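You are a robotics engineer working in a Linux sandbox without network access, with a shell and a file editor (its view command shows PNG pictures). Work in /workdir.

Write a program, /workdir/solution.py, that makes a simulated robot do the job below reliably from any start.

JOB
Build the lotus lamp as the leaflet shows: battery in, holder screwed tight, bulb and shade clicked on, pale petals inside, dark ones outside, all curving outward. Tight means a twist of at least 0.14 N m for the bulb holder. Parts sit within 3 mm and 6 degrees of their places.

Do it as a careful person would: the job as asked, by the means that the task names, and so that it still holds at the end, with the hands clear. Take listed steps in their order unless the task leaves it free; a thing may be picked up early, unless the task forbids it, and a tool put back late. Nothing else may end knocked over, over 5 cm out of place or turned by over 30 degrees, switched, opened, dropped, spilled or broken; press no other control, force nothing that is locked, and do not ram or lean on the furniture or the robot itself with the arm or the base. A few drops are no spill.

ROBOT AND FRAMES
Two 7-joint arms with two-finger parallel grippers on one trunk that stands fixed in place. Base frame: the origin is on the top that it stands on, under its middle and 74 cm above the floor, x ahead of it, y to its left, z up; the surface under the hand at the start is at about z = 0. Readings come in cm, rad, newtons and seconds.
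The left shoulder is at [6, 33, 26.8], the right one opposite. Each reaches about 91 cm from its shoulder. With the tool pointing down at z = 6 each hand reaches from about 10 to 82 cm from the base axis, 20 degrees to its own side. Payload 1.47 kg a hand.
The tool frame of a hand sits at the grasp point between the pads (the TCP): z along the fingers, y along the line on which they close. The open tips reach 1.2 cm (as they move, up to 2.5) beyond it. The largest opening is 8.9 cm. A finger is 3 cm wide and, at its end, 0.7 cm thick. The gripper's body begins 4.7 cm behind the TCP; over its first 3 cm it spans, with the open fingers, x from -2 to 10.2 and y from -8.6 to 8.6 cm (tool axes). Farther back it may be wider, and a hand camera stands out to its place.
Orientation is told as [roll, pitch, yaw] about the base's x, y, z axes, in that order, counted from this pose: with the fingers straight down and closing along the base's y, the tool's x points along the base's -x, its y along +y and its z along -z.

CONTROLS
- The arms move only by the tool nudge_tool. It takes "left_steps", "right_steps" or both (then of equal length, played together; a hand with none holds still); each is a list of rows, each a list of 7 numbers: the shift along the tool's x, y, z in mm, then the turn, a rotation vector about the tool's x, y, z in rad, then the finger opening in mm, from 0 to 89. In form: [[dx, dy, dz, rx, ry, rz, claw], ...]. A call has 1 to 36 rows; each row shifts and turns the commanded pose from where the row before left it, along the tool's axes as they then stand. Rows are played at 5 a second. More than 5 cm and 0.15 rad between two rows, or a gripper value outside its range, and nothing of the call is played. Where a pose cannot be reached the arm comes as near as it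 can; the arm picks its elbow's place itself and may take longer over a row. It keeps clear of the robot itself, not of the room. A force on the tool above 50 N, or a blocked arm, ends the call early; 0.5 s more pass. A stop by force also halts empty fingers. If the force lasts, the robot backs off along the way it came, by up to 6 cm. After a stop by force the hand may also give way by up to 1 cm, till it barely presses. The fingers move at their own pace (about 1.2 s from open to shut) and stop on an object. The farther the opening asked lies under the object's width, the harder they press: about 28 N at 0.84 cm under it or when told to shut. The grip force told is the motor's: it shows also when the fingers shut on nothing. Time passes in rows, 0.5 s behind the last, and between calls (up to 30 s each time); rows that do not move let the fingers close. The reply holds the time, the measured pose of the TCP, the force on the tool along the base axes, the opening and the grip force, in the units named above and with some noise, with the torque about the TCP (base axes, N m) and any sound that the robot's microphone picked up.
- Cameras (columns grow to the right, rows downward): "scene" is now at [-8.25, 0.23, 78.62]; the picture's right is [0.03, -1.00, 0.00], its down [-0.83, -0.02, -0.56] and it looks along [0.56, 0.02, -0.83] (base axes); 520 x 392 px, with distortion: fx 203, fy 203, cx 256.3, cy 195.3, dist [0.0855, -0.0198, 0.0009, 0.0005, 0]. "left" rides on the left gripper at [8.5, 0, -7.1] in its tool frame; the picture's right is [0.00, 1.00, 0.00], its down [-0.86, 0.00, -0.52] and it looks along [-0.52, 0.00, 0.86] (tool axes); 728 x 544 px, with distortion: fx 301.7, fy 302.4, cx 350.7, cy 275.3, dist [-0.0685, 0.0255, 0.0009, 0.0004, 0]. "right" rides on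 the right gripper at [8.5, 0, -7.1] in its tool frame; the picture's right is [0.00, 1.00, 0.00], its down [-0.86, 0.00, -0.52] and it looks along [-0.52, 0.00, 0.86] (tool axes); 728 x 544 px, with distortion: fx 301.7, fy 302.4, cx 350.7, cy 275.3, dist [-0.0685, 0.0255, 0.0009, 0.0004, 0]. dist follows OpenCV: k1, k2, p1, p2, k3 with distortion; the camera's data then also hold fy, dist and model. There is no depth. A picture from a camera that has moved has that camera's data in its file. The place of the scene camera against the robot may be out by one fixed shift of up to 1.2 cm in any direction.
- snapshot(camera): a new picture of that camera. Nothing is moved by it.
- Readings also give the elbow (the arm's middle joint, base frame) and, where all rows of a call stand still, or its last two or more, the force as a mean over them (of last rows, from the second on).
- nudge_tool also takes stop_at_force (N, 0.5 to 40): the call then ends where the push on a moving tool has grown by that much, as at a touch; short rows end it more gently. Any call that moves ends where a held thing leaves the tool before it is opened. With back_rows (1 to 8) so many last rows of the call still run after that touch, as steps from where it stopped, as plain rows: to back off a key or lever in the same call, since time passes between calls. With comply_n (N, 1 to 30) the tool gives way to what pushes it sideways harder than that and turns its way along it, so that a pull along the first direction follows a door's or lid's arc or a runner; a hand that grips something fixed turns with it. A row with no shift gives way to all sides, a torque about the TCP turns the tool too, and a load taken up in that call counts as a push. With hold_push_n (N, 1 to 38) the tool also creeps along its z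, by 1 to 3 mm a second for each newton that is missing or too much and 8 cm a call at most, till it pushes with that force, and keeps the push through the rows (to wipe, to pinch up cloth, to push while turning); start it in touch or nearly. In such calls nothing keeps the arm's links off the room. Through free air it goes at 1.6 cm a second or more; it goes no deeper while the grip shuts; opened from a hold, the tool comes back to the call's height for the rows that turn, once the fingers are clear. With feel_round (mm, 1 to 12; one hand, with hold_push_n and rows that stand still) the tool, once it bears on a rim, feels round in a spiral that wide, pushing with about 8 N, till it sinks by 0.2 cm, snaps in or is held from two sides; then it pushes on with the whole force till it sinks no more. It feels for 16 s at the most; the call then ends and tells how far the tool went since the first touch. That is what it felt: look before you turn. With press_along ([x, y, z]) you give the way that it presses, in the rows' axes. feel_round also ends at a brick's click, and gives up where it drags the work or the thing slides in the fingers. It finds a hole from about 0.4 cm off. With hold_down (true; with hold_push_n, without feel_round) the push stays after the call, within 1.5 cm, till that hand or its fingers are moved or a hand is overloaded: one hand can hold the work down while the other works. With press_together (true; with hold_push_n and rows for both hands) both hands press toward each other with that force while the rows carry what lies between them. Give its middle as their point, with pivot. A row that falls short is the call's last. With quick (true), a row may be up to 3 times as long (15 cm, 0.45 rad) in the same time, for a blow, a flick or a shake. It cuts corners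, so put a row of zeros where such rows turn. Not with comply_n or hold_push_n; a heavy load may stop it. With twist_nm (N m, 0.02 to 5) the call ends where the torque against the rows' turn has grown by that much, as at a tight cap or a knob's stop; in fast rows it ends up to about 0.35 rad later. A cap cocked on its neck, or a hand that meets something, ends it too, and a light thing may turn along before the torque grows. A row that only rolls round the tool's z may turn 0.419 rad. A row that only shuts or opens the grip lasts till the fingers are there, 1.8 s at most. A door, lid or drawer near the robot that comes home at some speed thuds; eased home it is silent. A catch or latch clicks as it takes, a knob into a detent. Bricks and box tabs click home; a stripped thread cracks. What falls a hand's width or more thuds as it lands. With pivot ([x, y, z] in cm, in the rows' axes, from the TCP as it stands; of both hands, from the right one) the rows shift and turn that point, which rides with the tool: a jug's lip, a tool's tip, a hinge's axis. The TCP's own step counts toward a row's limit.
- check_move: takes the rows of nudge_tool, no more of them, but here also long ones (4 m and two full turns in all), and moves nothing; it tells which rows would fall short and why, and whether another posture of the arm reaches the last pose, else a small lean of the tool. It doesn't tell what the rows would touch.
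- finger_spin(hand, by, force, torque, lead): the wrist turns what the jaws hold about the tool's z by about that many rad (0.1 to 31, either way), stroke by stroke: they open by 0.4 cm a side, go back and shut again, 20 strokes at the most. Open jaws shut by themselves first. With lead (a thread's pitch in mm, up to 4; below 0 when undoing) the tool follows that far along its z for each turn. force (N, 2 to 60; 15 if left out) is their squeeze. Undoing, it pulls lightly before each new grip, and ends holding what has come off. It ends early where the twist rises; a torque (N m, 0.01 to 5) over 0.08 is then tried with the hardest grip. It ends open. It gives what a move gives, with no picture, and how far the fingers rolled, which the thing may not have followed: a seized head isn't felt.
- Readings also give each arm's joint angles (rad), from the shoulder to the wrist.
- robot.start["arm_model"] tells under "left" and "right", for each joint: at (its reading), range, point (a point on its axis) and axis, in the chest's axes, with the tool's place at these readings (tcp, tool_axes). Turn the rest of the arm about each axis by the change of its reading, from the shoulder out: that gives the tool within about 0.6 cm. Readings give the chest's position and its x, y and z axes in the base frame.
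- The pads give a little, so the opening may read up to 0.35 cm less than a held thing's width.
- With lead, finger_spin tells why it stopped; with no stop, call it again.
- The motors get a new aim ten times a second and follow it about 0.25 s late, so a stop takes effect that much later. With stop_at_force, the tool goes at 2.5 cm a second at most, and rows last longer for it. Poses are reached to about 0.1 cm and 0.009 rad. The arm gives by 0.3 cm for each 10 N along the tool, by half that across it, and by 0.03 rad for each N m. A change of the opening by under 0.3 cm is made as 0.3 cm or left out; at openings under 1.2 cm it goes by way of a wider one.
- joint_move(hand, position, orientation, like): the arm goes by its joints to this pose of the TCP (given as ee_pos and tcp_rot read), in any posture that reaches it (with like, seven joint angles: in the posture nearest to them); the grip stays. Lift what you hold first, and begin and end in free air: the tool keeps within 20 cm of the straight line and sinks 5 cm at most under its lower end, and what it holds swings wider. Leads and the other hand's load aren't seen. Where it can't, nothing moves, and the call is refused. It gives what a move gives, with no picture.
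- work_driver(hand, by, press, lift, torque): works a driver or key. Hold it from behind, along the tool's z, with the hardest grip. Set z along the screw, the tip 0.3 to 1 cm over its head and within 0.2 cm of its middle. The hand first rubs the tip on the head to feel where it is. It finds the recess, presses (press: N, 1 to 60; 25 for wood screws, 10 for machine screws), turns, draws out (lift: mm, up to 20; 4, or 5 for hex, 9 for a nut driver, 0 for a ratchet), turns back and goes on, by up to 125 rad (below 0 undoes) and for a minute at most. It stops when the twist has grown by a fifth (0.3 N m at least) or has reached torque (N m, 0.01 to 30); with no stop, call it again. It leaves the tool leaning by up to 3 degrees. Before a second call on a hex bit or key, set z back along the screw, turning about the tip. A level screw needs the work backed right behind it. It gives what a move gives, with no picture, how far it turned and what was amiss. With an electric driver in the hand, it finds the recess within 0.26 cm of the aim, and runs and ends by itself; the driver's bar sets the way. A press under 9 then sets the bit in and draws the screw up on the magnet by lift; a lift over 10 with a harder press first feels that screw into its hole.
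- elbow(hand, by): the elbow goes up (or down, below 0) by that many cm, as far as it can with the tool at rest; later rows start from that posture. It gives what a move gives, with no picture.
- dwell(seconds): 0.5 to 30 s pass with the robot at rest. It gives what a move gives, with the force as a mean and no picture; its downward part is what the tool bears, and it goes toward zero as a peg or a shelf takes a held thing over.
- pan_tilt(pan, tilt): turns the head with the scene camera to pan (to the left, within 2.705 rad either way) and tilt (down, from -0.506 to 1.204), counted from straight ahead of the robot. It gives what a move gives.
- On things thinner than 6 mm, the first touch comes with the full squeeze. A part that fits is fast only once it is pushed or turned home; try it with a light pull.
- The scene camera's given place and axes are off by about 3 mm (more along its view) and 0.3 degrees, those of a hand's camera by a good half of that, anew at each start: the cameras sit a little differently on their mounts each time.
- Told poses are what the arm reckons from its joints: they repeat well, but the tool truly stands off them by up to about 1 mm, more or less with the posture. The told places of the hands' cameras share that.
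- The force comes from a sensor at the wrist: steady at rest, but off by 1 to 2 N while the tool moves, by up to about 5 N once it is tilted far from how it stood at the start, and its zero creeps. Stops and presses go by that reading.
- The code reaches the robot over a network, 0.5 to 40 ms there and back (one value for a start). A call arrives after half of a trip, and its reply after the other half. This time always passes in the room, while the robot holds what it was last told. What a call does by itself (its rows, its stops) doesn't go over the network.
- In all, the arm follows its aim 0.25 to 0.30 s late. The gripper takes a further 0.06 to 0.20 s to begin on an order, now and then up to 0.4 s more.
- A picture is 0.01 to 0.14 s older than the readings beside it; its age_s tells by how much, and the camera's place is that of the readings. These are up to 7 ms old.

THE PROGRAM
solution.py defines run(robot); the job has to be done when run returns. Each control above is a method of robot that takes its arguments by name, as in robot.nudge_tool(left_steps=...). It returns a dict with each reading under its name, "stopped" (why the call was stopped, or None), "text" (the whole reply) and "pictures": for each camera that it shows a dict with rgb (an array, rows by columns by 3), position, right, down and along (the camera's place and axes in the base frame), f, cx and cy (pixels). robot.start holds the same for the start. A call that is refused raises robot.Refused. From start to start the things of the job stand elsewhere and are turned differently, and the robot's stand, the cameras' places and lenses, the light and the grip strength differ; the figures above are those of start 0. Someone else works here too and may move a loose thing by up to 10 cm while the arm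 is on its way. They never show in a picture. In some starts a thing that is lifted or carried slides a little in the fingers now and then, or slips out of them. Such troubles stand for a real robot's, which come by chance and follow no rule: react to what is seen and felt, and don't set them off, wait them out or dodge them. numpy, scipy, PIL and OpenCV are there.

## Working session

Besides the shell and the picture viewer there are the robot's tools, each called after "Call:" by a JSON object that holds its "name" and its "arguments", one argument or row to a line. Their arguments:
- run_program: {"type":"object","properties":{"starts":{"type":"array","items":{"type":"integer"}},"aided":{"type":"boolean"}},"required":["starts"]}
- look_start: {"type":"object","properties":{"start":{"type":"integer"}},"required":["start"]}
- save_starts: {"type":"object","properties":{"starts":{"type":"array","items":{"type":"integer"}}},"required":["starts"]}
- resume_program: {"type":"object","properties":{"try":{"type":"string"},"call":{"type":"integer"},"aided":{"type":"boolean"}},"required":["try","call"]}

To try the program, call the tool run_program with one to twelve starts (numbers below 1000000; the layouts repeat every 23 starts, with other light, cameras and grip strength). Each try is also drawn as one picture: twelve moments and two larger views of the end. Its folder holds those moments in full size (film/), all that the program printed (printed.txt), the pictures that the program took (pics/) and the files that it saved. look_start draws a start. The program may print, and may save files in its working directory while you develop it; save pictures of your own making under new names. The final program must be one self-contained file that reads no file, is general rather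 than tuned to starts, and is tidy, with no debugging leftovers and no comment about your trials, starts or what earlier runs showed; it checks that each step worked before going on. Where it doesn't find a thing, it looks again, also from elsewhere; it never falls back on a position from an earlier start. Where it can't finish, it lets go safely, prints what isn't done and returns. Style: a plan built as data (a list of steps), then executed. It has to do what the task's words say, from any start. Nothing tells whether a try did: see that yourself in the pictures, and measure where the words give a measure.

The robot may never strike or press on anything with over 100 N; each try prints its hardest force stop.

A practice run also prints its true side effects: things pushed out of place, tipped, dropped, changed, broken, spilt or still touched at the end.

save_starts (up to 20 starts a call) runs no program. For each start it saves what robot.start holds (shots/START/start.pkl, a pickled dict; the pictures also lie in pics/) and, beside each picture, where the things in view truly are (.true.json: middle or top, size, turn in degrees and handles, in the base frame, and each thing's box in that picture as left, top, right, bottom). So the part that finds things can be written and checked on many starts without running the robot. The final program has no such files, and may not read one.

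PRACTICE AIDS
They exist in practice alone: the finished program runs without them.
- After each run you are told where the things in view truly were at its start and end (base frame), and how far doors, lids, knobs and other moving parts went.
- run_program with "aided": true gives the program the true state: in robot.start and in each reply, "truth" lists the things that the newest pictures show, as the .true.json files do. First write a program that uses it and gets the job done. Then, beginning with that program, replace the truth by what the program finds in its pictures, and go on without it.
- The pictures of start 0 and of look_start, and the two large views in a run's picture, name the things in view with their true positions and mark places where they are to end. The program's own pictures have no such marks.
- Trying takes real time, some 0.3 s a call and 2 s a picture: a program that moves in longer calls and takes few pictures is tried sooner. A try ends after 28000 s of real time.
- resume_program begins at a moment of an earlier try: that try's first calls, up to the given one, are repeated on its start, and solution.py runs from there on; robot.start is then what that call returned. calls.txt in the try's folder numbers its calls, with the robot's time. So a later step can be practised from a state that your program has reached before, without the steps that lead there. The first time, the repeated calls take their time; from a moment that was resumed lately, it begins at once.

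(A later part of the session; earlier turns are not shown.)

```bash
cd /workdir && cat src/40_kinds.py src/45_find.py
```

```text
# ---------------------------------------------------------------------------- parts and grasps

@dataclass(eq=False)
class Kind:
    """A kind of part and the ways to hold it."""
    name: str
    shape: Shape
    squeeze: float            # how far under the part's width the fingers are sent
    tips: np.ndarray          # where the fingertips are in the end grasp, the one that the part is fitted with
    width: float              # the part's width there
    sides: list               # other grasps: middle of the pads, closing axis (None: any), width, merit

    is_petal = property(lambda self: isinstance(self.shape, Petal))
    count = property(lambda self: 8 if self.is_petal else 1)

    def end_grasps(self, lean=0.0):
        """Tool poses in the part's frame. On a petal the tool may lean in the plane of the blade."""
        centre = self.tips @ shift(z=-1.5)
        return [centre @ turn(EY, lean) @ turn(EZ, roll) @ shift(z=1.5 - tip_reach(self.width))
                for roll in np.arange(0, 6.2, np.pi if self.is_petal else np.pi / 6)]


def round_kind(name, shape, squeeze, tips, width, sides):
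    return Kind(name, shape, squeeze, aim(-EZ, EX, tips * EZ), width, [(z * EZ, None, w, 0.0) for z, w in sides])


def petal_kind(name, shape):
    pinch, tip = (shape.section(share)[:3, 3] for share in (0.66, 1))
    sides = [(z * EZ, EX, 1.6, merit) for z, merit in ((0.4, 0.25), (-0.1, 0.1), (-0.6, -0.3))] + [(0.4 * EZ, EY, 0.8, 0.0)]
    sides += [(shape.section(share)[:3, 3], EX, 2 * shape.half_width, merit)
              for share, merit in ((0.22, -0.3), (0.33, 0.0), (0.43, 0.0), (0.6, -0.2))]
    sides += [(shape.section(share)[:3, 3], shape.section(share)[:3, 1], 0.55, 0.1) for share in (0.2, 0.4)]
    return Kind(name, shape, 0.42, aim(pinch - tip, EX, pinch), 0.55, sides)


BATTERY_KIND = round_kind('battery', BATTERY, 0.7, 1.9, 3.0, [(0.0, 3.0)])
HOLDER_KIND = round_kind('holder', HOLDER, 0.8, 1.6, 4.8, [(-0.2, 4.8)])
BULB_KIND = round_kind('bulb', BULB, 0.5, 1.9, 2.0, [(0.05, 1.6)])
SHADE_KIND = round_kind('shade', SHADE, 0.6, 4.0, 4.5, [(1.9, 4.5), (1.2, 4.5), (0.4, 4.5)])
PALE_KIND, DARK_KIND = petal_kind('pale petal', PALE), petal_kind('dark petal', DARK)
KINDS = [BATTERY_KIND, HOLDER_KIND, BULB_KIND, SHADE_KIND, PALE_KIND, DARK_KIND]


@dataclass(eq=False)
class Thing:
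    """A part, where it was last seen, and how well the pictures bore that out."""
    kind: Kind
    pose: np.ndarray
    support: float = 1.0

    points = property(lambda self: carry(self.pose, self.kind.shape.skin))
    middle = property(lambda self: carry(self.pose, self.kind.shape.middle))


@dataclass
class Grasp:
    """A tool pose on a part, and the part's pose in the tool frame there."""
    pose: np.ndarray
    hold: np.ndarray
    width: float
    by_end: bool
    opening: float = 0.0
    merit: float = 0.0


@functools.lru_cache(None)
def hand_points(width):
    return np.concatenate([lattice(*[(a, b, int((b - a) / (0.6 if high[2] > -2 else 1.5)) + 2) for a, b in zip(low, high)])
                           for low, high in hand_boxes(width)])


def second_grasps(kind, grasp):
    """The end grasps that stay clear of a hand which has this grasp on the part."""
    points = hand_points(round(grasp.width, 1))
    points = points[np.linalg.norm(points - (grasp.hold @ kind.tips)[:3, 3], axis=1) < 12]
    boxes = np.r_[hand_boxes(kind.width), hand_boxes(kind.width + 1.6)]
    return (end for end in kind.end_grasps() if box_gaps(boxes, carry(inverse(grasp.hold @ end), points)).min() > 0.1)


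def headroom(tips, width, opening, floor):
    """How far the fingertips, in this frame, are above the floor on their way from the opening to the width."""
    corners = carry(tips, [(x, side * y / 2, 0) for x in (-1.4, 0, 1.4) for side in (-1, 1) for y in (width, opening + 1.4)])
    return (corners[:, 2] - floor(corners)).min()


def closings(pose, axis):
    """Lines on which the fingers may close about a part, each with its cost."""
    if axis is None:
        across = unit(np.cross(pose[:3, 2], EZ))
        return [(spin(angle * pose[:3, 2]) @ across, 0.0) for angle in (0, 0.4, -0.4)]
    exact = pose[:3, :3] @ axis
    level = unit(exact * (1, 1, 0))
    lines = [(exact, 0.0)] + [(unit(exact + share * (level - exact)), 0.7 * share * abs(exact[2]))
                              for share in (0.5, 1) if 0.08 / share < abs(exact[2]) < 0.6 / share]
    return lines + [(spin(yaw * EZ) @ lines[-1][0], lines[-1][1] + 0.35) for yaw in (0.25, -0.25)]


def grasp_poses(thing, floor):
    """Ways to take the thing as it lies, whatever is around it: the fingertips' frame, the width, and the merit."""
    kind, pose = thing.kind, thing.pose
    upright = pose[2, 2] > (0.8 if kind.is_petal else 0.95)
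    if upright:
        for lean in (0, 0.35, -0.35) if kind.is_petal else (0,):
            ends = kind.end_grasps(lean)
            for end in ends[:len(ends) // 2]:
                yield pose @ end @ shift(z=tip_reach(kind.width)), kind.width, 1.0 - abs(lean), True
        if not kind.is_petal:
            return
    edges = carry(pose, kind.shape.marks)
    for spot, axis, usual, merit in kind.sides:
        for (closing, cost), tilt in itertools.product(closings(pose, axis), (0.85, -0.85) if upright else (0, 0.3, -0.3, 0.6, -0.6)):
            along = spin(tilt * closing) @ unit(closing[2] * closing - EZ)
            if along[2] > -0.62:
                continue
            axes = aim(along, np.cross(closing, along), carry(pose, spot))
            local = carry(inverse(axes), edges)
            local = local[(np.abs(local[:, 0]) < 1.5) & (local[:, 2] < 1.5)]
            low, high = local[:, 1].min(), local[:, 1].max()
            if not -0.6 < high - low - usual < 0.4:
                continue
            contact = max(local[np.abs(local[:, 1] - y) < 0.1, 2].mean() for y in (low, high))
            tips = axes @ shift(0, (low + high) / 2, contact)
            deepest = min(1.2, (headroom(tips, high - low, high - low + 1.1, floor) - 0.1) / -along[2])
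            for bite in [bite for bite, need in ((deepest, 0.15), (0.4, 0.65)) if deepest > need]:
                yield (tips @ shift(z=bite), high - low,
                       merit - cost + min(bite, 0.8, 3 * bite - 0.7) - 1.2 * (1 + along[2]) - 0.15 * abs(tilt), False)


def rank_grasps(thing, obstacles, floor):
    """The grasps that have room, best first."""
    own, grasps = thing.points, []
    near = obstacles[np.linalg.norm(obstacles - thing.middle, axis=1) < 22]
    for tips, width, merit, by_end in grasp_poses(thing, floor):
        pose = tips @ shift(z=-tip_reach(width))
        shut, back = hand_boxes(width), inverse(pose)
        if not by_end and box_gaps(shut, carry(back, own)).min() < -0.12:
            continue
        local = carry(back, near)
        local = local[(local[:, 2] < 3.3) & (np.abs(local[:, 1]) < width / 2 + 2.8 + 4 * (local[:, 2] < -1.2))
                      & (np.abs(local[:, 0]) < np.where(local[:, 2] < -3.9, 11.2, 2.3))]
        for flip in (np.eye(4), turn(EZ, np.pi)):
            gaps = []
            for margin in (0.7, 0.4):
                wide = hand_boxes(width + 2 * margin)
                swept = np.stack([np.minimum(shut[:, 0], wide[:, 0]), np.maximum(shut[:, 1], wide[:, 1])], 1)
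                swept[:, 0, 2] = -40
                gaps.append((min(margin, box_gaps(swept, carry(flip, local)).min(initial=9)), margin))
                if gaps[-1][0] > 0.4:
                    break
            gap, margin = max(gaps)
            if gap > 0:
                hold = flip @ back @ thing.pose
                in_sight = 0.1 * np.clip(carry(hold, thing.kind.shape.middle)[0], -1, 1)
                grasps.append(Grasp(pose @ flip, hold, width, by_end, width + 2 * margin, merit + 1.6 * gap + in_sight))
    return sorted(grasps, key=lambda grasp: -grasp.merit)


# ---------------------------------------------------------------------------- finding parts

CHANNELS = NAMES + ['vein', 'bright']


class Volume:
    """For each small cell of a block of space, how much it looks like each material in the views."""

    CELL = 0.34

    def __init__(self, views, low, high):
        self.low, self.size = np.r_[low, 0], np.r_[np.ceil(np.subtract(high, low) / self.CELL), 23].astype(int)
        total = np.zeros((*self.size, len(CHANNELS) + 1), np.float32)
        for view in views:
            maps = self.maps(view)
            first, last = (np.clip((view.place[:2] + span - low) / self.CELL, 0, self.size[:2]).astype(int)
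                           for span in (-27, 27))
            if (last > first).all():
                cells = np.stack(np.mgrid[first[0]:last[0], first[1]:last[1], :1], -1)[:, :, 0] * self.CELL + self.low
                weight = np.float32(np.linalg.norm(cells - view.place, axis=-1, keepdims=True) / 30) ** -4
                for k in range(self.size[2]):
                    pixels = view.project(cells + k * self.CELL * EZ)
                    values = np.concatenate([sample(part, pixels) for part in maps], -1)
                    total[first[0]:last[0], first[1]:last[1], k] += weight * values
        self.cover = total[:, :, 6, -1] / 255
        self.cells = np.zeros((*self.size, len(CHANNELS)), np.uint8)
        for k in range(self.size[2]):
            self.cells[:, :, k] = 255 * total[:, :, k, :-1] / np.maximum(total[:, :, k, -1:], 60)

    @staticmethod
    def maps(view):
        """The view's likeness to each channel, and where it is free, in stacks of at most four."""
        colours = view.colours()
        purple = cv2.GaussianBlur(colours[..., 0], (0, 0), 0.8)
        size = int(1.4 * view.lens[0, 0] / max(view.place[2], 12)) | 1
        filled = cv2.morphologyEx(purple, cv2.MORPH_CLOSE, cv2.getStructuringElement(cv2.MORPH_ELLIPSE, (size, size)))
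        vein = np.clip(2.5 * (filled - purple) / np.maximum(filled, 0.3) - 0.15, 0, 1) * (filled > 0.35) * (purple > -0.05)
        light = cv2.GaussianBlur(colours[..., 2], (0, 0), 1.5)
        light -= cv2.morphologyEx(light, cv2.MORPH_OPEN, np.ones((4 * size + 1,) * 2))
        bright = likeness(colours, 'steel') * np.clip(6 * light - 0.3, 0, 1)
        layers = [likeness(colours, name) for name in NAMES] + [vein, bright, np.ones_like(vein)]
        layers = [np.uint8(255 * layer * view.free) for layer in layers]
        return [np.dstack(layers[i:i + 4]) for i in range(0, len(layers), 4)]

    def score(self, pattern, axes, origins):
        """How well the pattern fits, for turns and places that broadcast against each other."""
        offsets = (axes @ pattern.points.T).swapaxes(-1, -2)
        index = np.float32((origins - self.low) / self.CELL + 0.5)[..., None, :] + np.float32(offsets / self.CELL)
        index = np.clip(index.astype(np.int32), 0, self.size - 1)
        return self.cells[index[..., 0], index[..., 1], index[..., 2], pattern.channels] @ pattern.weights / 255


class Pattern:
    """What a kind of part looks like in a volume when it rests in a certain way.

    Each group is a channel, a weight and points in the part's frame.
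    """

    def __init__(self, kind, axes, centre, groups, tilts):
        self.kind, self.rest, self.tilts = kind, frame(axes) @ shift(*-centre), tilts
        self.points = carry(self.rest, np.concatenate([points for *_, points in groups]))
        self.channels = np.concatenate([[CHANNELS.index(name)] * len(points) for name, _, points in groups])
        self.weights = np.float32(np.concatenate([[weight / len(points)] * len(points) for _, weight, points in groups]))
        self.height = -carry(self.rest, kind.shape.points)[:, 2].min()
        self.yaws = np.arange(0, 6.28, 0.175) if any(tilts) else np.zeros(1)

    def seeds(self, volume, count):
        """The best distinct poses on a coarse grid."""
        key = ndimage.maximum_filter(volume.cells[..., self.channels[0]].max(2), 5 - 4 * self.kind.is_petal)
        spots = 2 * volume.CELL * np.argwhere(key[::2, ::2] > 90) + volume.low[:2]
        if not len(spots):
            return []
        origins = np.concatenate([np.c_[spots, np.full(len(spots), self.height + z)] for z in (0.2, 0.9, 1.7, 2.6)])
        turns = spin(self.yaws[:, None] * EZ)
        scores = np.array([volume.score(self, axes, origins) for axes in turns])
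        poses = []
        while len(poses) < count and scores.max() > 0.3:
            i, j = np.unravel_index(scores.argmax(), scores.shape)
            poses.append(frame(turns[i], origins[j]))
            near = np.linalg.norm((origins - origins[j])[:, :2], axis=1) < 2.2
            scores[np.ix_(np.cos(self.yaws - self.yaws[i]) > 0.8, near)] = 0
        return poses

    def climb(self, volume, pose, chance):
        """Improves a seed by drawing poses about it and moving toward the best of them."""
        spread = np.array([0.35, 0.35, 0.5, *self.tilts, 0.09 * any(self.tilts)])
        mean, sigma = np.zeros(6), spread
        for _ in range(9):
            draws = mean + sigma * chance.standard_normal((160, 6))
            scores = volume.score(self, pose[:3, :3] @ spin(draws[:, 3:]), pose[:3, 3] + draws[:, :3])
            best = np.argsort(-scores)[:20]
            mean, sigma = draws[best].mean(0), 0.45 * sigma + 0.6 * draws[best].std(0)
        pose = frame(pose[:3, :3] @ spin(mean[3:]), pose[:3, 3] + mean[:3])
        return Thing(self.kind, pose @ self.rest, float(scores[best].mean()))


def petal_patterns(kind):
    shape = kind.shape

    def blade(shares, across, beyond=0.0):
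        widths = shape.half_width * np.interp(shares, shape.STATIONS, shape.WIDTHS)
        return [shape.section(share)[:3, 3] + x * (width + beyond) * EX for share, width in zip(shares, widths) for x in across]

    sides = blade(np.linspace(0.06, 0.9, 11), (-0.8, 0.8)) + blade(np.linspace(0.15, 0.75, 5), (-0.5, 0.5))
    groups = [(shape.material, 0.7, sides + blade([0.96], [0])),
              (shape.material, -0.45, blade(np.linspace(0.06, 1, 11), (-1, 1), 0.4) + blade([1.06], [0])),
              ('vein', 0.5, blade(np.linspace(0.4, 0.8, 9), [0])), ('vein', -0.3, sides[22:]),
              ('tab', 0.4, lattice((-0.5, 0.5, 2), (0, 0, 1), (0.3, 2.1, 4))),
              ('tab', -0.25, np.r_[lattice((-1.25, 1.25, 2), (0, 0, 1), (0.2, 1.8, 3)), [(0, 0, -0.5)]])]
    chord = shape.section(1)[:3, 3]
    return [Pattern(kind, spin(np.pi / 2 * EY) @ aim(chord, side * EY)[:3, :3].T, shape.section(0.45)[:3, 3], groups, (0.2, 0.1))
            for side in (-1, 1)]


def round_patterns(kind, key):
    """Patterns of a round part that lies, stands or stands on its head; key is its most telling material."""
    shape, patterns = kind.shape, []
    for tilt in (np.pi / 2,) if shape is BULB else (np.pi / 2, 0, np.pi):
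        axes = spin(tilt * EY)
        up = shape.normals @ axes[2]
        rim = (np.abs(up) < 0.25) & (np.linalg.norm(shape.normals, axis=1) > 0.5)
        groups = []
        for name in [key] + [name for name in NAMES if name != key]:
            faces, weight = (shape.materials == NAMES.index(name)) & (up > -0.05), 0.8 if name == key else 0.4
            if faces.any():
                channel = 'bright' if name == 'white' else name
                groups.append((channel, weight, shape.centres[faces] - 0.1 * shape.normals[faces]))
                groups.append((channel, -0.7 * weight, (shape.centres + 0.7 * shape.normals)[rim]))
        patterns.append(Pattern(kind, axes, shape.middle, groups, (0, 0.06 * np.sin(tilt).round())))
    return patterns


PATTERNS = (petal_patterns(PALE_KIND) + petal_patterns(DARK_KIND) + round_patterns(BATTERY_KIND, 'blue')
            + round_patterns(HOLDER_KIND, 'black') + round_patterns(BULB_KIND, 'flame') + round_patterns(SHADE_KIND, 'white'))


def best_views(views, thing, count=4):
    """The nearest views that show the thing."""
    points = thing.points[::5]
    shown = [np.mean(sample(view.free, view.project(points))) for view in views]
    order = np.argsort([np.linalg.norm(view.place - thing.middle) / (share + 1e-3) for view, share in zip(views, shown)])
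    return [views[i] for i in order if shown[i] > 0.3][:count]


def filled(thing, views):
    """The share of the thing that the views show, and how much of that has its materials' colours."""
    fits, area = [np.zeros(5)], 1
    for view in views:
        image = paint(view, thing.kind.shape, thing.pose)[0][::2, ::2]
        rows, columns = np.nonzero(image * view.free[::2, ::2])
        fits.append(likeness(view.colours(2.0 * np.c_[columns, rows]), image[rows, columns] - 1))
        area += np.count_nonzero(image)
    fits = np.concatenate(fits)
    return len(fits) / area, float(fits.mean())


def settle(thing, views, reaches=(7, 5, 3, 2, 2), play=(1.5, 0.4)):
    """The thing, moved onto its outline in the views."""
    place, tilt, roll = play[0], play[1], play[1]
    if not thing.kind.is_petal:
        tilt, roll = 0.02 if abs(thing.pose[2, 2]) > 0.98 else tilt, 0.01
    return Thing(thing.kind, *refine(thing.kind.shape, thing.pose, views, reaches, (place, place, place, tilt, tilt, roll)))


def fit_in_hand(thing, views, play):
    """The thing, moved onto its outline in views that are placed in the tool frame. Round parts stay between the pads."""
    shape, pose, (place, tilt) = thing.kind.shape, thing.pose, play
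    play = (place, place, place, tilt, tilt, tilt)
    if not thing.kind.is_petal:
        along = pose[:3, 2] * (1, 0, 1)
        pose, play = aim(along, np.cross(EY, along), pose[:3, 3] * (1, 0, 1)), (place, 0.02, place, 0.005, tilt, 0.005)
    fits = [Thing(thing.kind, *refine(shape, pose, views, (12, 8, 5, 3, 2, 2) if place > 0.2 else (4, 3, 2), play))]
    pads, across = shift(z=1.6), pose[:3, 0] * np.sign(pose[1, 0])
    if thing.kind.is_petal and 0.7 < across[1] < 0.99:
        squared = pads @ frame(spin(np.cross(across, EY))) @ inverse(pads) @ pose
        fits.append(Thing(thing.kind, *refine(shape, squared, views, (12, 8, 5, 3, 2, 2), play)))
    if strongest(fits).support < 0.5 and place > 0.2:
        slips = [pads @ turn(EY, angle) @ inverse(pads) for angle in (-0.5, -0.3, -0.15, 0.15, 0.3, 0.5)]
        slips += [shift(x, 0, z) for x, z in ((0.9, 0), (-0.9, 0), (0, 0.9), (0, -0.9))]
        fits += [Thing(thing.kind, *refine(shape, slip @ pose, views, (14, 8, 5, 3, 2, 2), play)) for slip in slips]
    best = strongest(fits)
    return best if best.support > fits[0].support + 0.03 else fits[0]


def overlap(a, b):
    """The share of a that lies under or over b, and by how much b is higher there."""
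    ours, theirs = a.points, b.points
    gap, nearest = cKDTree(theirs[:, :2]).query(ours[:, :2], distance_upper_bound=0.4)
    near = np.isfinite(gap)
    return near.mean(), np.mean(theirs[nearest[near], 2] - ours[near, 2]) if near.any() else 0.0


def covering(thing, others):
    """The things that lie on this one."""
    pairs = [(other, *overlap(thing, other)) for other in others
             if other is not thing and np.linalg.norm((other.middle - thing.middle)[:2]) < 13]
    return [other for other, share, rise in pairs if share > 0.02 and 0 < rise < 4]


def standing_petals(views, base):
    """The petals that stand in the stands."""
    found = []
    for stand, kind, angle in itertools.product(STANDS, (PALE_KIND, DARK_KIND), (0, np.pi)):
        thing = Thing(kind, base @ stand @ turn(EZ, angle) @ shift(z=-1.95))
        near = best_views(views, thing, 5)
        if len(near) > 1 and filled(thing, near)[1] > 0.62:
            fit = settle(thing, near, (5, 3, 2, 2), (0.2, 0.06))
            if fit.support > 0.42 and filled(fit, near)[1] > 0.7:
                found.append(fit)
    return found


def plausible(thing, base):
    """Whether the thing rests above the table and before the leaflet."""
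    x, y, z = carry(inverse(base), thing.points).T
    in_leaflet = (x + 15.2 + 0.577 * z < -0.8) & (np.abs(y) < 21)
    return z.min() > -0.7 and not in_leaflet.any()


def alike(a, b):
    """Whether two things are guesses at the same part."""
    parallel = not a.kind.is_petal or abs(a.pose[:3, 2] @ b.pose[:3, 2]) > 0.7
    return a.kind is b.kind and parallel and np.linalg.norm(a.middle - b.middle) < 2


def end_for_end(thing):
    centre = shift(*thing.kind.shape.middle)
    return Thing(thing.kind, thing.pose @ centre @ turn(EX, np.pi) @ inverse(centre), thing.support)


def strongest(things):
    return max(things, key=lambda thing: thing.support)


def confirm(guesses, views, base):
    """The best fit from these guesses at one part; None if the views don't bear it out."""
    near = best_views(views, guesses[0])
    share, fill = filled(guesses[0], near)
    if len(near) < 2 or share < 0.25 or fill < 0.4:
        return None
    fits = [settle(guess, near) for guess in guesses]
    if not guesses[0].kind.is_petal:
        lying = [fit for fit in fits if abs(fit.pose[2, 2]) < 0.5]
        fits += [settle(end_for_end(fit), near, (12, 8, 5, 3, 2, 2)) for fit in lying]
    fit = settle(strongest(fits), near, (5, 3, 2))
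    good = fit.support > (0.42 if fit.kind.is_petal else 0.3) and filled(fit, near)[1] > 0.58
    if fit.kind is BATTERY_KIND and fit.pose[2, 2] < -0.9:
        fit = end_for_end(fit)
    return fit if good and plausible(fit, base) else None


def guess(kind, volume, least):
    """Poses in which the volume looks like a part of this kind, best first."""
    chance = np.random.default_rng(0)
    guesses = [pattern.climb(volume, seed, chance) for pattern in PATTERNS if pattern.kind is kind
               for seed in pattern.seeds(volume, 12 if kind.is_petal else 5)]
    return sorted((thing for thing in guesses if thing.support > least), key=lambda thing: -thing.support)


def detect(views, base, corners, wanted, fitted, known):
    """The loose parts that the views show between two corners, up to the number wanted of each kind.

    The known parts are tried as guesses too. Petals that others cover are found in a second round.
    """
    views = [view.behind(fitted) for view in views]
    found = standing_petals(views, base)
    views = [view.behind(found) for view in views]
    for least in (0.9, 0.3):
        kinds = [kind for kind in KINDS[::-1] if sum(thing.kind is kind for thing in found) < wanted[kind]]
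        volume = kinds and Volume(views, *corners)
        for kind in kinds:
            guesses = guess(kind, volume, least if kind.is_petal else 0.3) + [thing for thing in known if thing.kind is kind]
            guesses, fits = [thing for thing in guesses if plausible(thing, base)], []
            while guesses:
                rivals = [thing for thing in guesses if alike(thing, guesses[0])]
                guesses = [thing for thing in guesses if thing not in rivals]
                fit = confirm([thing for i, thing in enumerate(rivals) if i < 3 or thing in known], views, base)
                if fit and kind.is_petal:
                    views = [view.behind([fit]) for view in views]
                fits += [fit] if fit else []
            found += fits if kind.is_petal or not fits else [strongest(fits)]
    return found
```

```bash
cd /workdir && cat src/50_bench.py src/60_hands.py
```

```text
# ---------------------------------------------------------------------------- what is on the table

class Bench:
    """What is known of the table: the lamp's base, the loose parts and the parts that are fitted."""

    def __init__(self, body):
        self.body, self.arms = body, list(body.arms.values())
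        self.base, self.loose, self.fitted = None, [], []
        self.surveyed, self.fresh = False, False      # fresh: nothing was touched since the last stock was taken

    def arm_for(self, spot):
        return self.body.arms['left' if spot[1] > 0 else 'right']

    def floor(self, points):
        """The height of the board or the table under the points."""
        x, y, _ = carry(inverse(self.base), points).T
        return np.where((x > -15.8) & (x < 19.7) & (np.abs(y) < 41.3), BOARD_TOP, 0.0)

    def solids(self, without=None):
        """Points on all that stands or lies on the table."""
        things = [thing.points for thing in self.loose + self.fitted if thing is not without]
        return np.concatenate([carry(self.base, FIXTURES)] + things)

    def update(self):
        """Tells the arms what to keep clear of."""
        blanket = lattice((28, 66, 20), (-48, 48, 49), (3.5, 0, 1))
        if not self.surveyed:
            blanket[np.abs(blanket[:, 1] - self.base[1, 3]) > 17, 2] = 13
        self.body.obstacles = cKDTree(np.r_[self.solids(), blanket])
        self.body.corner = carry(self.base, ROOM_CORNER)
        self.body.board = carry(self.base, BOARD)

    def keep_high(self):
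        """Keeps the arms high up and their elbows in, while nothing is known of the room."""
        self.body.obstacles = cKDTree(lattice((10, 66, 29), (-48, 48, 49), (16, 0, 1)))
        self.body.corner = np.array([-16, -54, 1.0])

    def locate(self):
        """Finds the lamp's base and, by looking at it, how each hand camera sits and how it renders colours."""
        pictures = self.body.robot.start['pictures']
        base = find_base([View(pictures[arm.name]) for arm in self.arms])
        for y in (8, -8, 22, -22):
            if base is None:
                self.keep_high()
                arm = self.arm_for((0, y))
                view = arm.watch((45, y, 40), (45, y, 0))
                base = view and find_base([view])
        if base is None:
            raise Trouble("the lamp's base is not to be seen")
        self.base = base
        self.update()
        bases, top = [], carry(self.base, SOCKET_TOP * EZ)
        for arm in self.arms:
            arm.other.rest()
            views = [arm.watch(top + 20 * EZ - 5 * heading(angle), top, [angle + np.pi / 2])
                     for angle in arm.side * np.array([1.6, np.pi, -1.6])]
            base, arm.mount = calibrate(self.base, [view for view in views if view])
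            bases.append(base)
        self.base = blend(*bases, 0.5)
        for arm, base in zip(self.arms, bases):
            arm.offset = (self.base - base)[:3, 3]
            arm.target = shift(*arm.offset) @ arm.target

    def follow_base(self, view):
        """Corrects the base's place, since the board creeps when a part is pressed home."""
        view = view.behind(self.fitted)
        if len(RIMS.edges(view, RIMS, self.base)[0]) > 40:
            base, support = fit_base(self.base, [view], 0.2)
            if support > 0.45:
                for thing in self.fitted:
                    thing.pose = base @ inverse(self.base) @ thing.pose
                self.base = base

    def take_stock(self, views, centre, span, margin):
        """Notes the loose parts that the views show within the span about the centre.

        Those that were known near the rim of that field, or outside of it, are kept.
        """
        def inside(thing):
            return (np.abs(thing.middle[:2] - centre) < np.subtract(span, margin)).all()

        kept = [thing for thing in self.loose if not inside(thing)]
        placed = kept + self.fitted + [arm.held for arm in self.arms if arm.held]
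        wanted = {kind: kind.count - sum(thing.kind is kind for thing in placed) for kind in KINDS}
        found = detect([view for view in views if view], self.base, (centre - span, centre + span), wanted, self.fitted,
                       [thing for thing in self.loose if inside(thing)])
        self.loose = found + [thing for thing in kept if not any(alike(thing, other) for other in found)]
        self.fresh = self.surveyed = True
        self.update()

    def survey(self, height=30, aside=0):
        """Looks over the whole board and its surroundings, from above."""
        views = []
        for arm in self.arms[::-1]:
            arm.other.rest()
            rows = ((-7, (9, 25, 39)), (3, (33, 17, 0)), (13, (9, 25, 39)))
            for x, y in [(x, y + aside) for x, columns in rows for y in columns if y or arm.side < 0]:
                eye, spot = carry(self.base, [(x, arm.side * y, height), (1.3 * x - 1, arm.side * y, 0)])
                views.append(arm.watch(eye, spot, (-2.2, -np.pi / 2, -0.9)))
        self.take_stock(views, self.base[:2, 3] + (-1, 0), np.array([26, 55 + aside]), 0)

    def search(self, spot):
        """Looks afresh at the surroundings of the spot."""
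        arm = self.arm_for(spot)
        arm = arm.other if arm.held else arm
        arm.other.rest()
        middle = np.r_[np.clip(spot[:2] - self.base[:2, 3], (-8, -42), (12, 42)) + self.base[:2, 3], 0]
        views = [arm.watch(middle + (x, y, 31), (spot[0] + x / 2, spot[1] + y / 2, 0))
                 for x, y in ((-5, -7), (5, -7), (5, 7), (-5, 7))]
        self.take_stock(views, spot[:2], np.array([19, 19]), 8)

    def release(self, arm):
        """Opens the hand a little and returns the part, which is then loose."""
        thing = Thing(arm.held.kind, arm.pose @ arm.held.pose)
        self.loose.append(thing)
        self.fresh, arm.held = False, None
        arm.grip(arm.width + 1.2)
        self.update()
        return thing

    def before(self, view, thing):
        """The view without the tall parts that stand before the thing."""
        top, distance = thing.points[:, 2].max(), np.linalg.norm(thing.middle - view.place)
        return view.behind([other for other in self.loose + self.fitted if other is not thing
                            and other.points[:, 2].max() > top + 1
                            and np.linalg.norm(other.points - view.place, axis=1).min() < distance - 1])

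    def surprising(self, view, spot):
        """Whether the view shows a petal near the spot that isn't known to be there."""
        ground = spot + lattice((-7, 7, 29), (-7, 7, 29), (0, 0, 1))
        x, y, _ = carry(inverse(self.base), ground).T
        pixels = view.project(ground)
        purple = (view.colours(pixels)[:, 0] > 0.35) & (sample(view.behind(self.loose + self.fitted).free, pixels) > 0)
        purple &= (np.abs(y) < 51) & ((x > -16) | (np.abs(y) > 27))
        return ndimage.binary_erosion(purple.reshape(29, 29), np.ones((3, 3))).sum() > 3
# ---------------------------------------------------------------------------- getting a part in hand

class Fetcher:
    """Gets parts off the table and into the grasp that they are fitted with."""

    def __init__(self, bench):
        self.bench, self.failures = bench, []

    def fetch(self, home):
        """Returns the arm that holds a part by its end, of the kind that belongs in this place."""
        kind = home.kind
        arm = next((arm for arm in self.bench.arms if arm.held), None)
        if arm and arm.held.kind is not kind:
            self.put_down(arm)
            arm = None
        if not arm:
            self.make_way(home)
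            arm = self.pick_one(home)
        return arm if arm.grasp.by_end else self.hand_over(arm)

    def make_way(self, home):
        """Sets aside the loose parts of other kinds that lie where a part is to be fitted."""
        column = cKDTree(home.points[:, :2])
        for thing in list(self.bench.loose):
            high = thing.points[thing.points[:, 2] > 4.2, :2]
            if thing.kind is not home.kind and thing in self.bench.loose and column.query(high)[0].min(initial=9) < 0.5:
                choice = self.choose([thing])
                if choice:
                    self.put_down(self.pick(*choice))

    def pick_one(self, home):
        """Picks up the handiest part for this place; what is in the way of them all is first set aside."""
        bench, kind = self.bench, home.kind

        def uncovered(group):
            return [thing for thing in group if not covering(thing, bench.loose)]

        for _ in range(4):
            things = [thing for thing in bench.loose if thing.kind is kind]
            if not things:
                raise Missing(f'no {kind.name} is to be seen')
            covers = [cover for thing in things for cover in covering(thing, bench.loose)]
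            covers += [upper for cover in covers for upper in covering(cover, bench.loose)]
            neighbours = [other for other in bench.loose for thing in things
                          if other is not thing and cKDTree(thing.points).query(other.points)[0].min() < 2.5]
            choices = ((self.choose(group, place), place) for group, place in (
                (uncovered(things), home), (uncovered(covers), None), (uncovered(neighbours), None),
                (uncovered(things), None), (things, home), (covers, None), (things, None)))
            choice, place = next((entry for entry in choices if entry[0]), (None, None))
            if not choice:
                break
            if place:
                return self.pick(*choice)
            self.put_down(self.pick(*choice))
        raise Missing(f'no {kind.name} can be grasped')

    def choose(self, things, home=None):
        """The best arm, thing, grasp and path, to fit the thing at its home or just to move it; None if there is none.

        Things near the lamp go first, before it grows over them.
        """
        bench, scored, fitting = self.bench, [], dict.fromkeys(self.bench.arms, 0.0)
        for arm in bench.arms if home else ():
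            ends = [home.pose @ place @ end for place in (shift(), shift(0, 2.5, 6)) for end in home.kind.end_grasps()]
            fitting[arm] = arm.postures(ends)[1].min(1).reshape(2, -1).max(0).min()
        for rank, thing in enumerate(sorted(set(things), key=lambda thing: np.linalg.norm((thing.middle - bench.base[:3, 3])[:2]))):
            grasps = rank_grasps(thing, bench.solids(thing), bench.floor)
            grasps = [grasp for grasp in grasps[:30] + grasps[30::max(1, len(grasps) // 60)]
                      if grasp.by_end or not home or next(second_grasps(thing.kind, grasp), None) is not None]
            cover = sum(overlap(thing, other)[0] for other in covering(thing, bench.loose))
            for arm in bench.arms:
                if grasps and arm.side * thing.middle[1] > -22:
                    for grasp, strain in zip(grasps, arm.postures([grasp.pose for grasp in grasps])[1].min(1)):
                        misses = sum(apart(grasp.pose, pose)[0] < 1.5 for pose in self.failures)
                        cost = 0.4 * (strain + fitting[arm if grasp.by_end else arm.other]) + 0.6 * misses + 6 * cover
                        cost += 0.05 * rank - 0.01 * min(arm.side * thing.middle[1], 10)
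                        scored += [(grasp.merit - cost, arm, thing, grasp)] if np.isfinite(cost) else []
            scored.sort(key=lambda entry: -entry[0])
            if scored and scored[0][0] > 1.2:
                choice = self.first_in_reach(scored)
                if choice:
                    return choice
                scored = []
        return self.first_in_reach(scored)

    def first_in_reach(self, scored):
        for _, arm, thing, grasp in scored[:6] + scored[6:80:5]:
            arm.other.rest()
            for path in self.approaches(grasp):
                if arm.way(path[0], path[1:]) is not None:
                    return arm, thing, grasp, path
        return None

    def approaches(self, grasp):
        """Paths into the grasp that begin where the open hand is clear of everything.

        The first is straight; the second leans away from the robot, which spares the elbow when the part is near.
        """
        solids, centre = self.bench.solids(), shift(*grasp.pose[:3, 3])
        solids = solids[(solids[:, 2] > 5) & (np.linalg.norm(solids - grasp.pose[:3, 3], axis=1) < 35)]
        for lean in (0, 0.35) if grasp.pose[0, 3] < 36 else (0,):
            poses = [centre @ turn(EY, lean) @ inverse(centre) @ grasp.pose @ shift(z=-back) for back in (11, 14, 17)]
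            clear = (pose for pose in poses if box_gaps(hand_boxes(FULL_OPEN), carry(inverse(pose), solids)).min(initial=9) > 1.5)
            yield [next(clear, poses[-1]), grasp.pose @ shift(z=-4.5), grasp.pose]

    def pick(self, arm, thing, grasp, path):
        """Takes the thing, looking at it twice on the way down, and lifts it."""
        bench, hold, views = self.bench, grasp.hold, []
        arm.travel(path, FULL_OPEN)
        for reaches in ((12, 8, 5, 3, 2, 2), (7, 5, 3, 2, 2)):
            if views:
                arm.grip(grasp.opening)
                self.approach(arm, thing.pose @ inverse(hold) @ shift(z=-4.5), thing)
            view = arm.look()
            views.append(bench.before(view, thing))
            seen = settle(thing, views, reaches, (0.4, 0.1))
            if seen.support < 0.3 or filled(seen, views[-1:])[1] < 0.5 or np.linalg.norm(seen.middle - thing.middle) > 1.3:
                self.failures.append(grasp.pose)
                raise Changed(f'the {thing.kind.name} is not where it was', thing.middle)
            thing.pose = seen.pose
            if len(views) == 1 and not bench.fresh and bench.surprising(view, thing.middle):
                raise Changed(f'something has come to lie near the {thing.kind.name}', thing.middle)
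        goal = thing.pose @ inverse(hold)
        room = headroom(goal @ shift(z=tip_reach(grasp.width)), grasp.width, grasp.opening, bench.floor)
        goal = shift(z=np.clip(0.05 - room, 0, 0.3)) @ goal
        bench.fresh = False
        arm.slide(goal @ shift(z=-3.5), must=True)
        short = arm.feel(goal, 4)
        if short > 0.7 or not self.squeeze(arm, thing.kind, grasp.width):
            self.failures.append(grasp.pose)
            raise Changed(f'the {thing.kind.name} was missed', thing.middle)
        hold = inverse(arm.pose) @ thing.pose if short else hold
        bench.loose.remove(thing)
        bench.update()
        arm.held, arm.grasp = Thing(thing.kind, hold), grasp
        lifted = shift(z=3.5 if thing.pose[2, 2] > 0.8 else 2) @ arm.target
        arm.slide(lifted, step=0.7)
        arm.slide(lifted @ shift(z=-3), shift(z=1) @ path[0])
        arm.check()
        return arm

    @staticmethod
    def approach(arm, goal, thing):
        if arm.slide(goal):
            raise Changed(f'something is in the way to the {thing.kind.name}', thing.middle)

    @staticmethod
    def squeeze(arm, kind, width):
        """Shuts the fingers on a part of this width, no harder than it bears; whether they hold it."""
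        arm.grip(max(width - kind.squeeze, 0.15))
        if arm.grip_force < 6 and width > 1:
            arm.grip(arm.opening - 0.31)
        return arm.holds and -0.55 < arm.width - width < 0.45

    def hand_over(self, giver):
        """Passes the part to the other hand, which takes it by its end."""
        taker, kind = giver.other, giver.held.kind
        taker.rest()
        ends = self.hold_out(giver, list(second_grasps(kind, giver.grasp)))
        view = giver.look()
        giver.measure([view])
        goals = [giver.pose @ giver.held.pose @ end for end in ends]
        best = next((i for i, goal in enumerate(goals) if taker.travel([goal @ shift(z=-7), goal], kind.width + 1.6)), None)
        if best is None:
            raise Trouble(f'the {taker.name} hand finds no way to the {kind.name}')
        giver.measure([view, taker.look()])
        part = giver.pose @ giver.held.pose
        goal = part @ ends[best]
        taker.slide(goal @ shift(z=-4.3), must=True)
        if taker.feel(goal, 4, 0.6) > 1.0 or not self.squeeze(taker, kind, kind.width):
            raise Trouble(f'the {taker.name} hand missed the {kind.name}')
        giver.grip(giver.grasp.width + 1.5)
        taker.held, taker.grasp = Thing(kind, inverse(taker.pose) @ part), Grasp(goal, inverse(ends[best]), kind.width, True)
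        giver.held = None
        giver.slide(giver.target @ shift(z=-3))
        giver.slide(giver.target @ shift(z=-5), opening=FULL_OPEN)
        taker.measure([giver.look(), taker.look()])
        giver.rest()
        return taker

    def hold_out(self, giver, ends):
        """Holds the part out to the other hand, and returns that hand's end grasps, the handiest first."""
        hold, kind = giver.held.pose, giver.held.kind
        if not ends:
            raise Trouble(f'the {kind.name} is not held so that it can be passed on')
        tips = hold @ kind.tips
        offer = inverse(aim(-tips[:3, 2], EZ, tips[:3, 3]))
        options = list(itertools.product((17, 12), (0.55, 0.8), (0, 0.6, -0.6)))
        poses = [aim((0, -giver.side * np.cos(rise), np.sin(rise)), -EZ, carry(self.bench.base, (0, giver.side * y, 22)))
                 @ turn(EZ, roll) @ offer for y, rise, roll in options]
        costs = giver.other.postures([pose @ hold @ end for pose in poses for end in ends])[1].min(1).reshape(len(poses), -1)
        costs += [0 if kind.is_petal else 8 * abs((hold @ end)[1, 1]) for end in ends]
        best = giver.choose([[pose] for pose in poses], costs.min(1) + [abs(roll) - 0.1 * y for y, _, roll in options], 8)
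        if best is None:
            raise Trouble(f'the hands find no place to pass the {kind.name}')
        return [ends[i] for i in np.argsort(costs[best])[:4]]

    def put_down(self, arm):
        """Lays the part on a free spot of the board."""
        bench, thing = self.bench, arm.held
        level = frame(arm.grasp.pose[:3, :3])
        if arm.grasp.by_end:
            level = frame(FINGERS_DOWN) @ turn(EX, 0.8 * np.sign(thing.pose[1, 1]) * thing.kind.is_petal)
        fingers = lattice((-1.5, 1.5, 3), (-arm.width / 2 - 2, arm.width / 2 + 2, 9), (tip_reach(arm.width), 0, 1))
        solids = bench.solids()
        taken = cKDTree(solids[:, :2])
        spots = carry(bench.base, lattice((-10, 16, 14), (-40, 40, 41), (BOARD_TOP, 0, 1)))
        goals, costs = [], []
        for yaw in np.arange(0, 6.2, np.pi / 6):
            pose = turn(EZ, yaw) @ level
            points = carry(pose, np.r_[thing.points[::4], fingers])
            origin = np.r_[carry(pose, thing.middle)[:2], points[:, 2].min()]
            placed = spots[:, None] + points - origin
            room = taken.query(placed[..., :2], distance_upper_bound=3)[0].min(1).clip(max=3)
            room -= 3 * (bench.floor(placed.reshape(-1, 3)).reshape(len(spots), -1).min(1) < BOARD_TOP)
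            from_lamp = np.linalg.norm(spots - bench.base[:3, 3], axis=1)
            cost = 0.03 * np.linalg.norm(spots - arm.pose[:3, 3], axis=1) - 3 * room - 0.4 * from_lamp.clip(max=21)
            for i in np.argsort(cost)[:2]:
                goals.append(shift(*spots[i] - origin) @ pose)
                costs.append(cost[i])
        arm.other.rest()
        best = arm.choose([[shift(z=12) @ goal, goal] for goal in goals], np.array(costs), 12)
        if best is None:
            raise Trouble(f'there is no place to put the {thing.kind.name} down')
        arm.slide(shift(z=4) @ goals[best])
        arm.feel(goals[best], 3)
        spot = bench.release(arm).middle
        arm.slide(arm.target @ shift(z=-6), shift(z=6) @ arm.target @ shift(z=-6))
        bench.search(spot)
```

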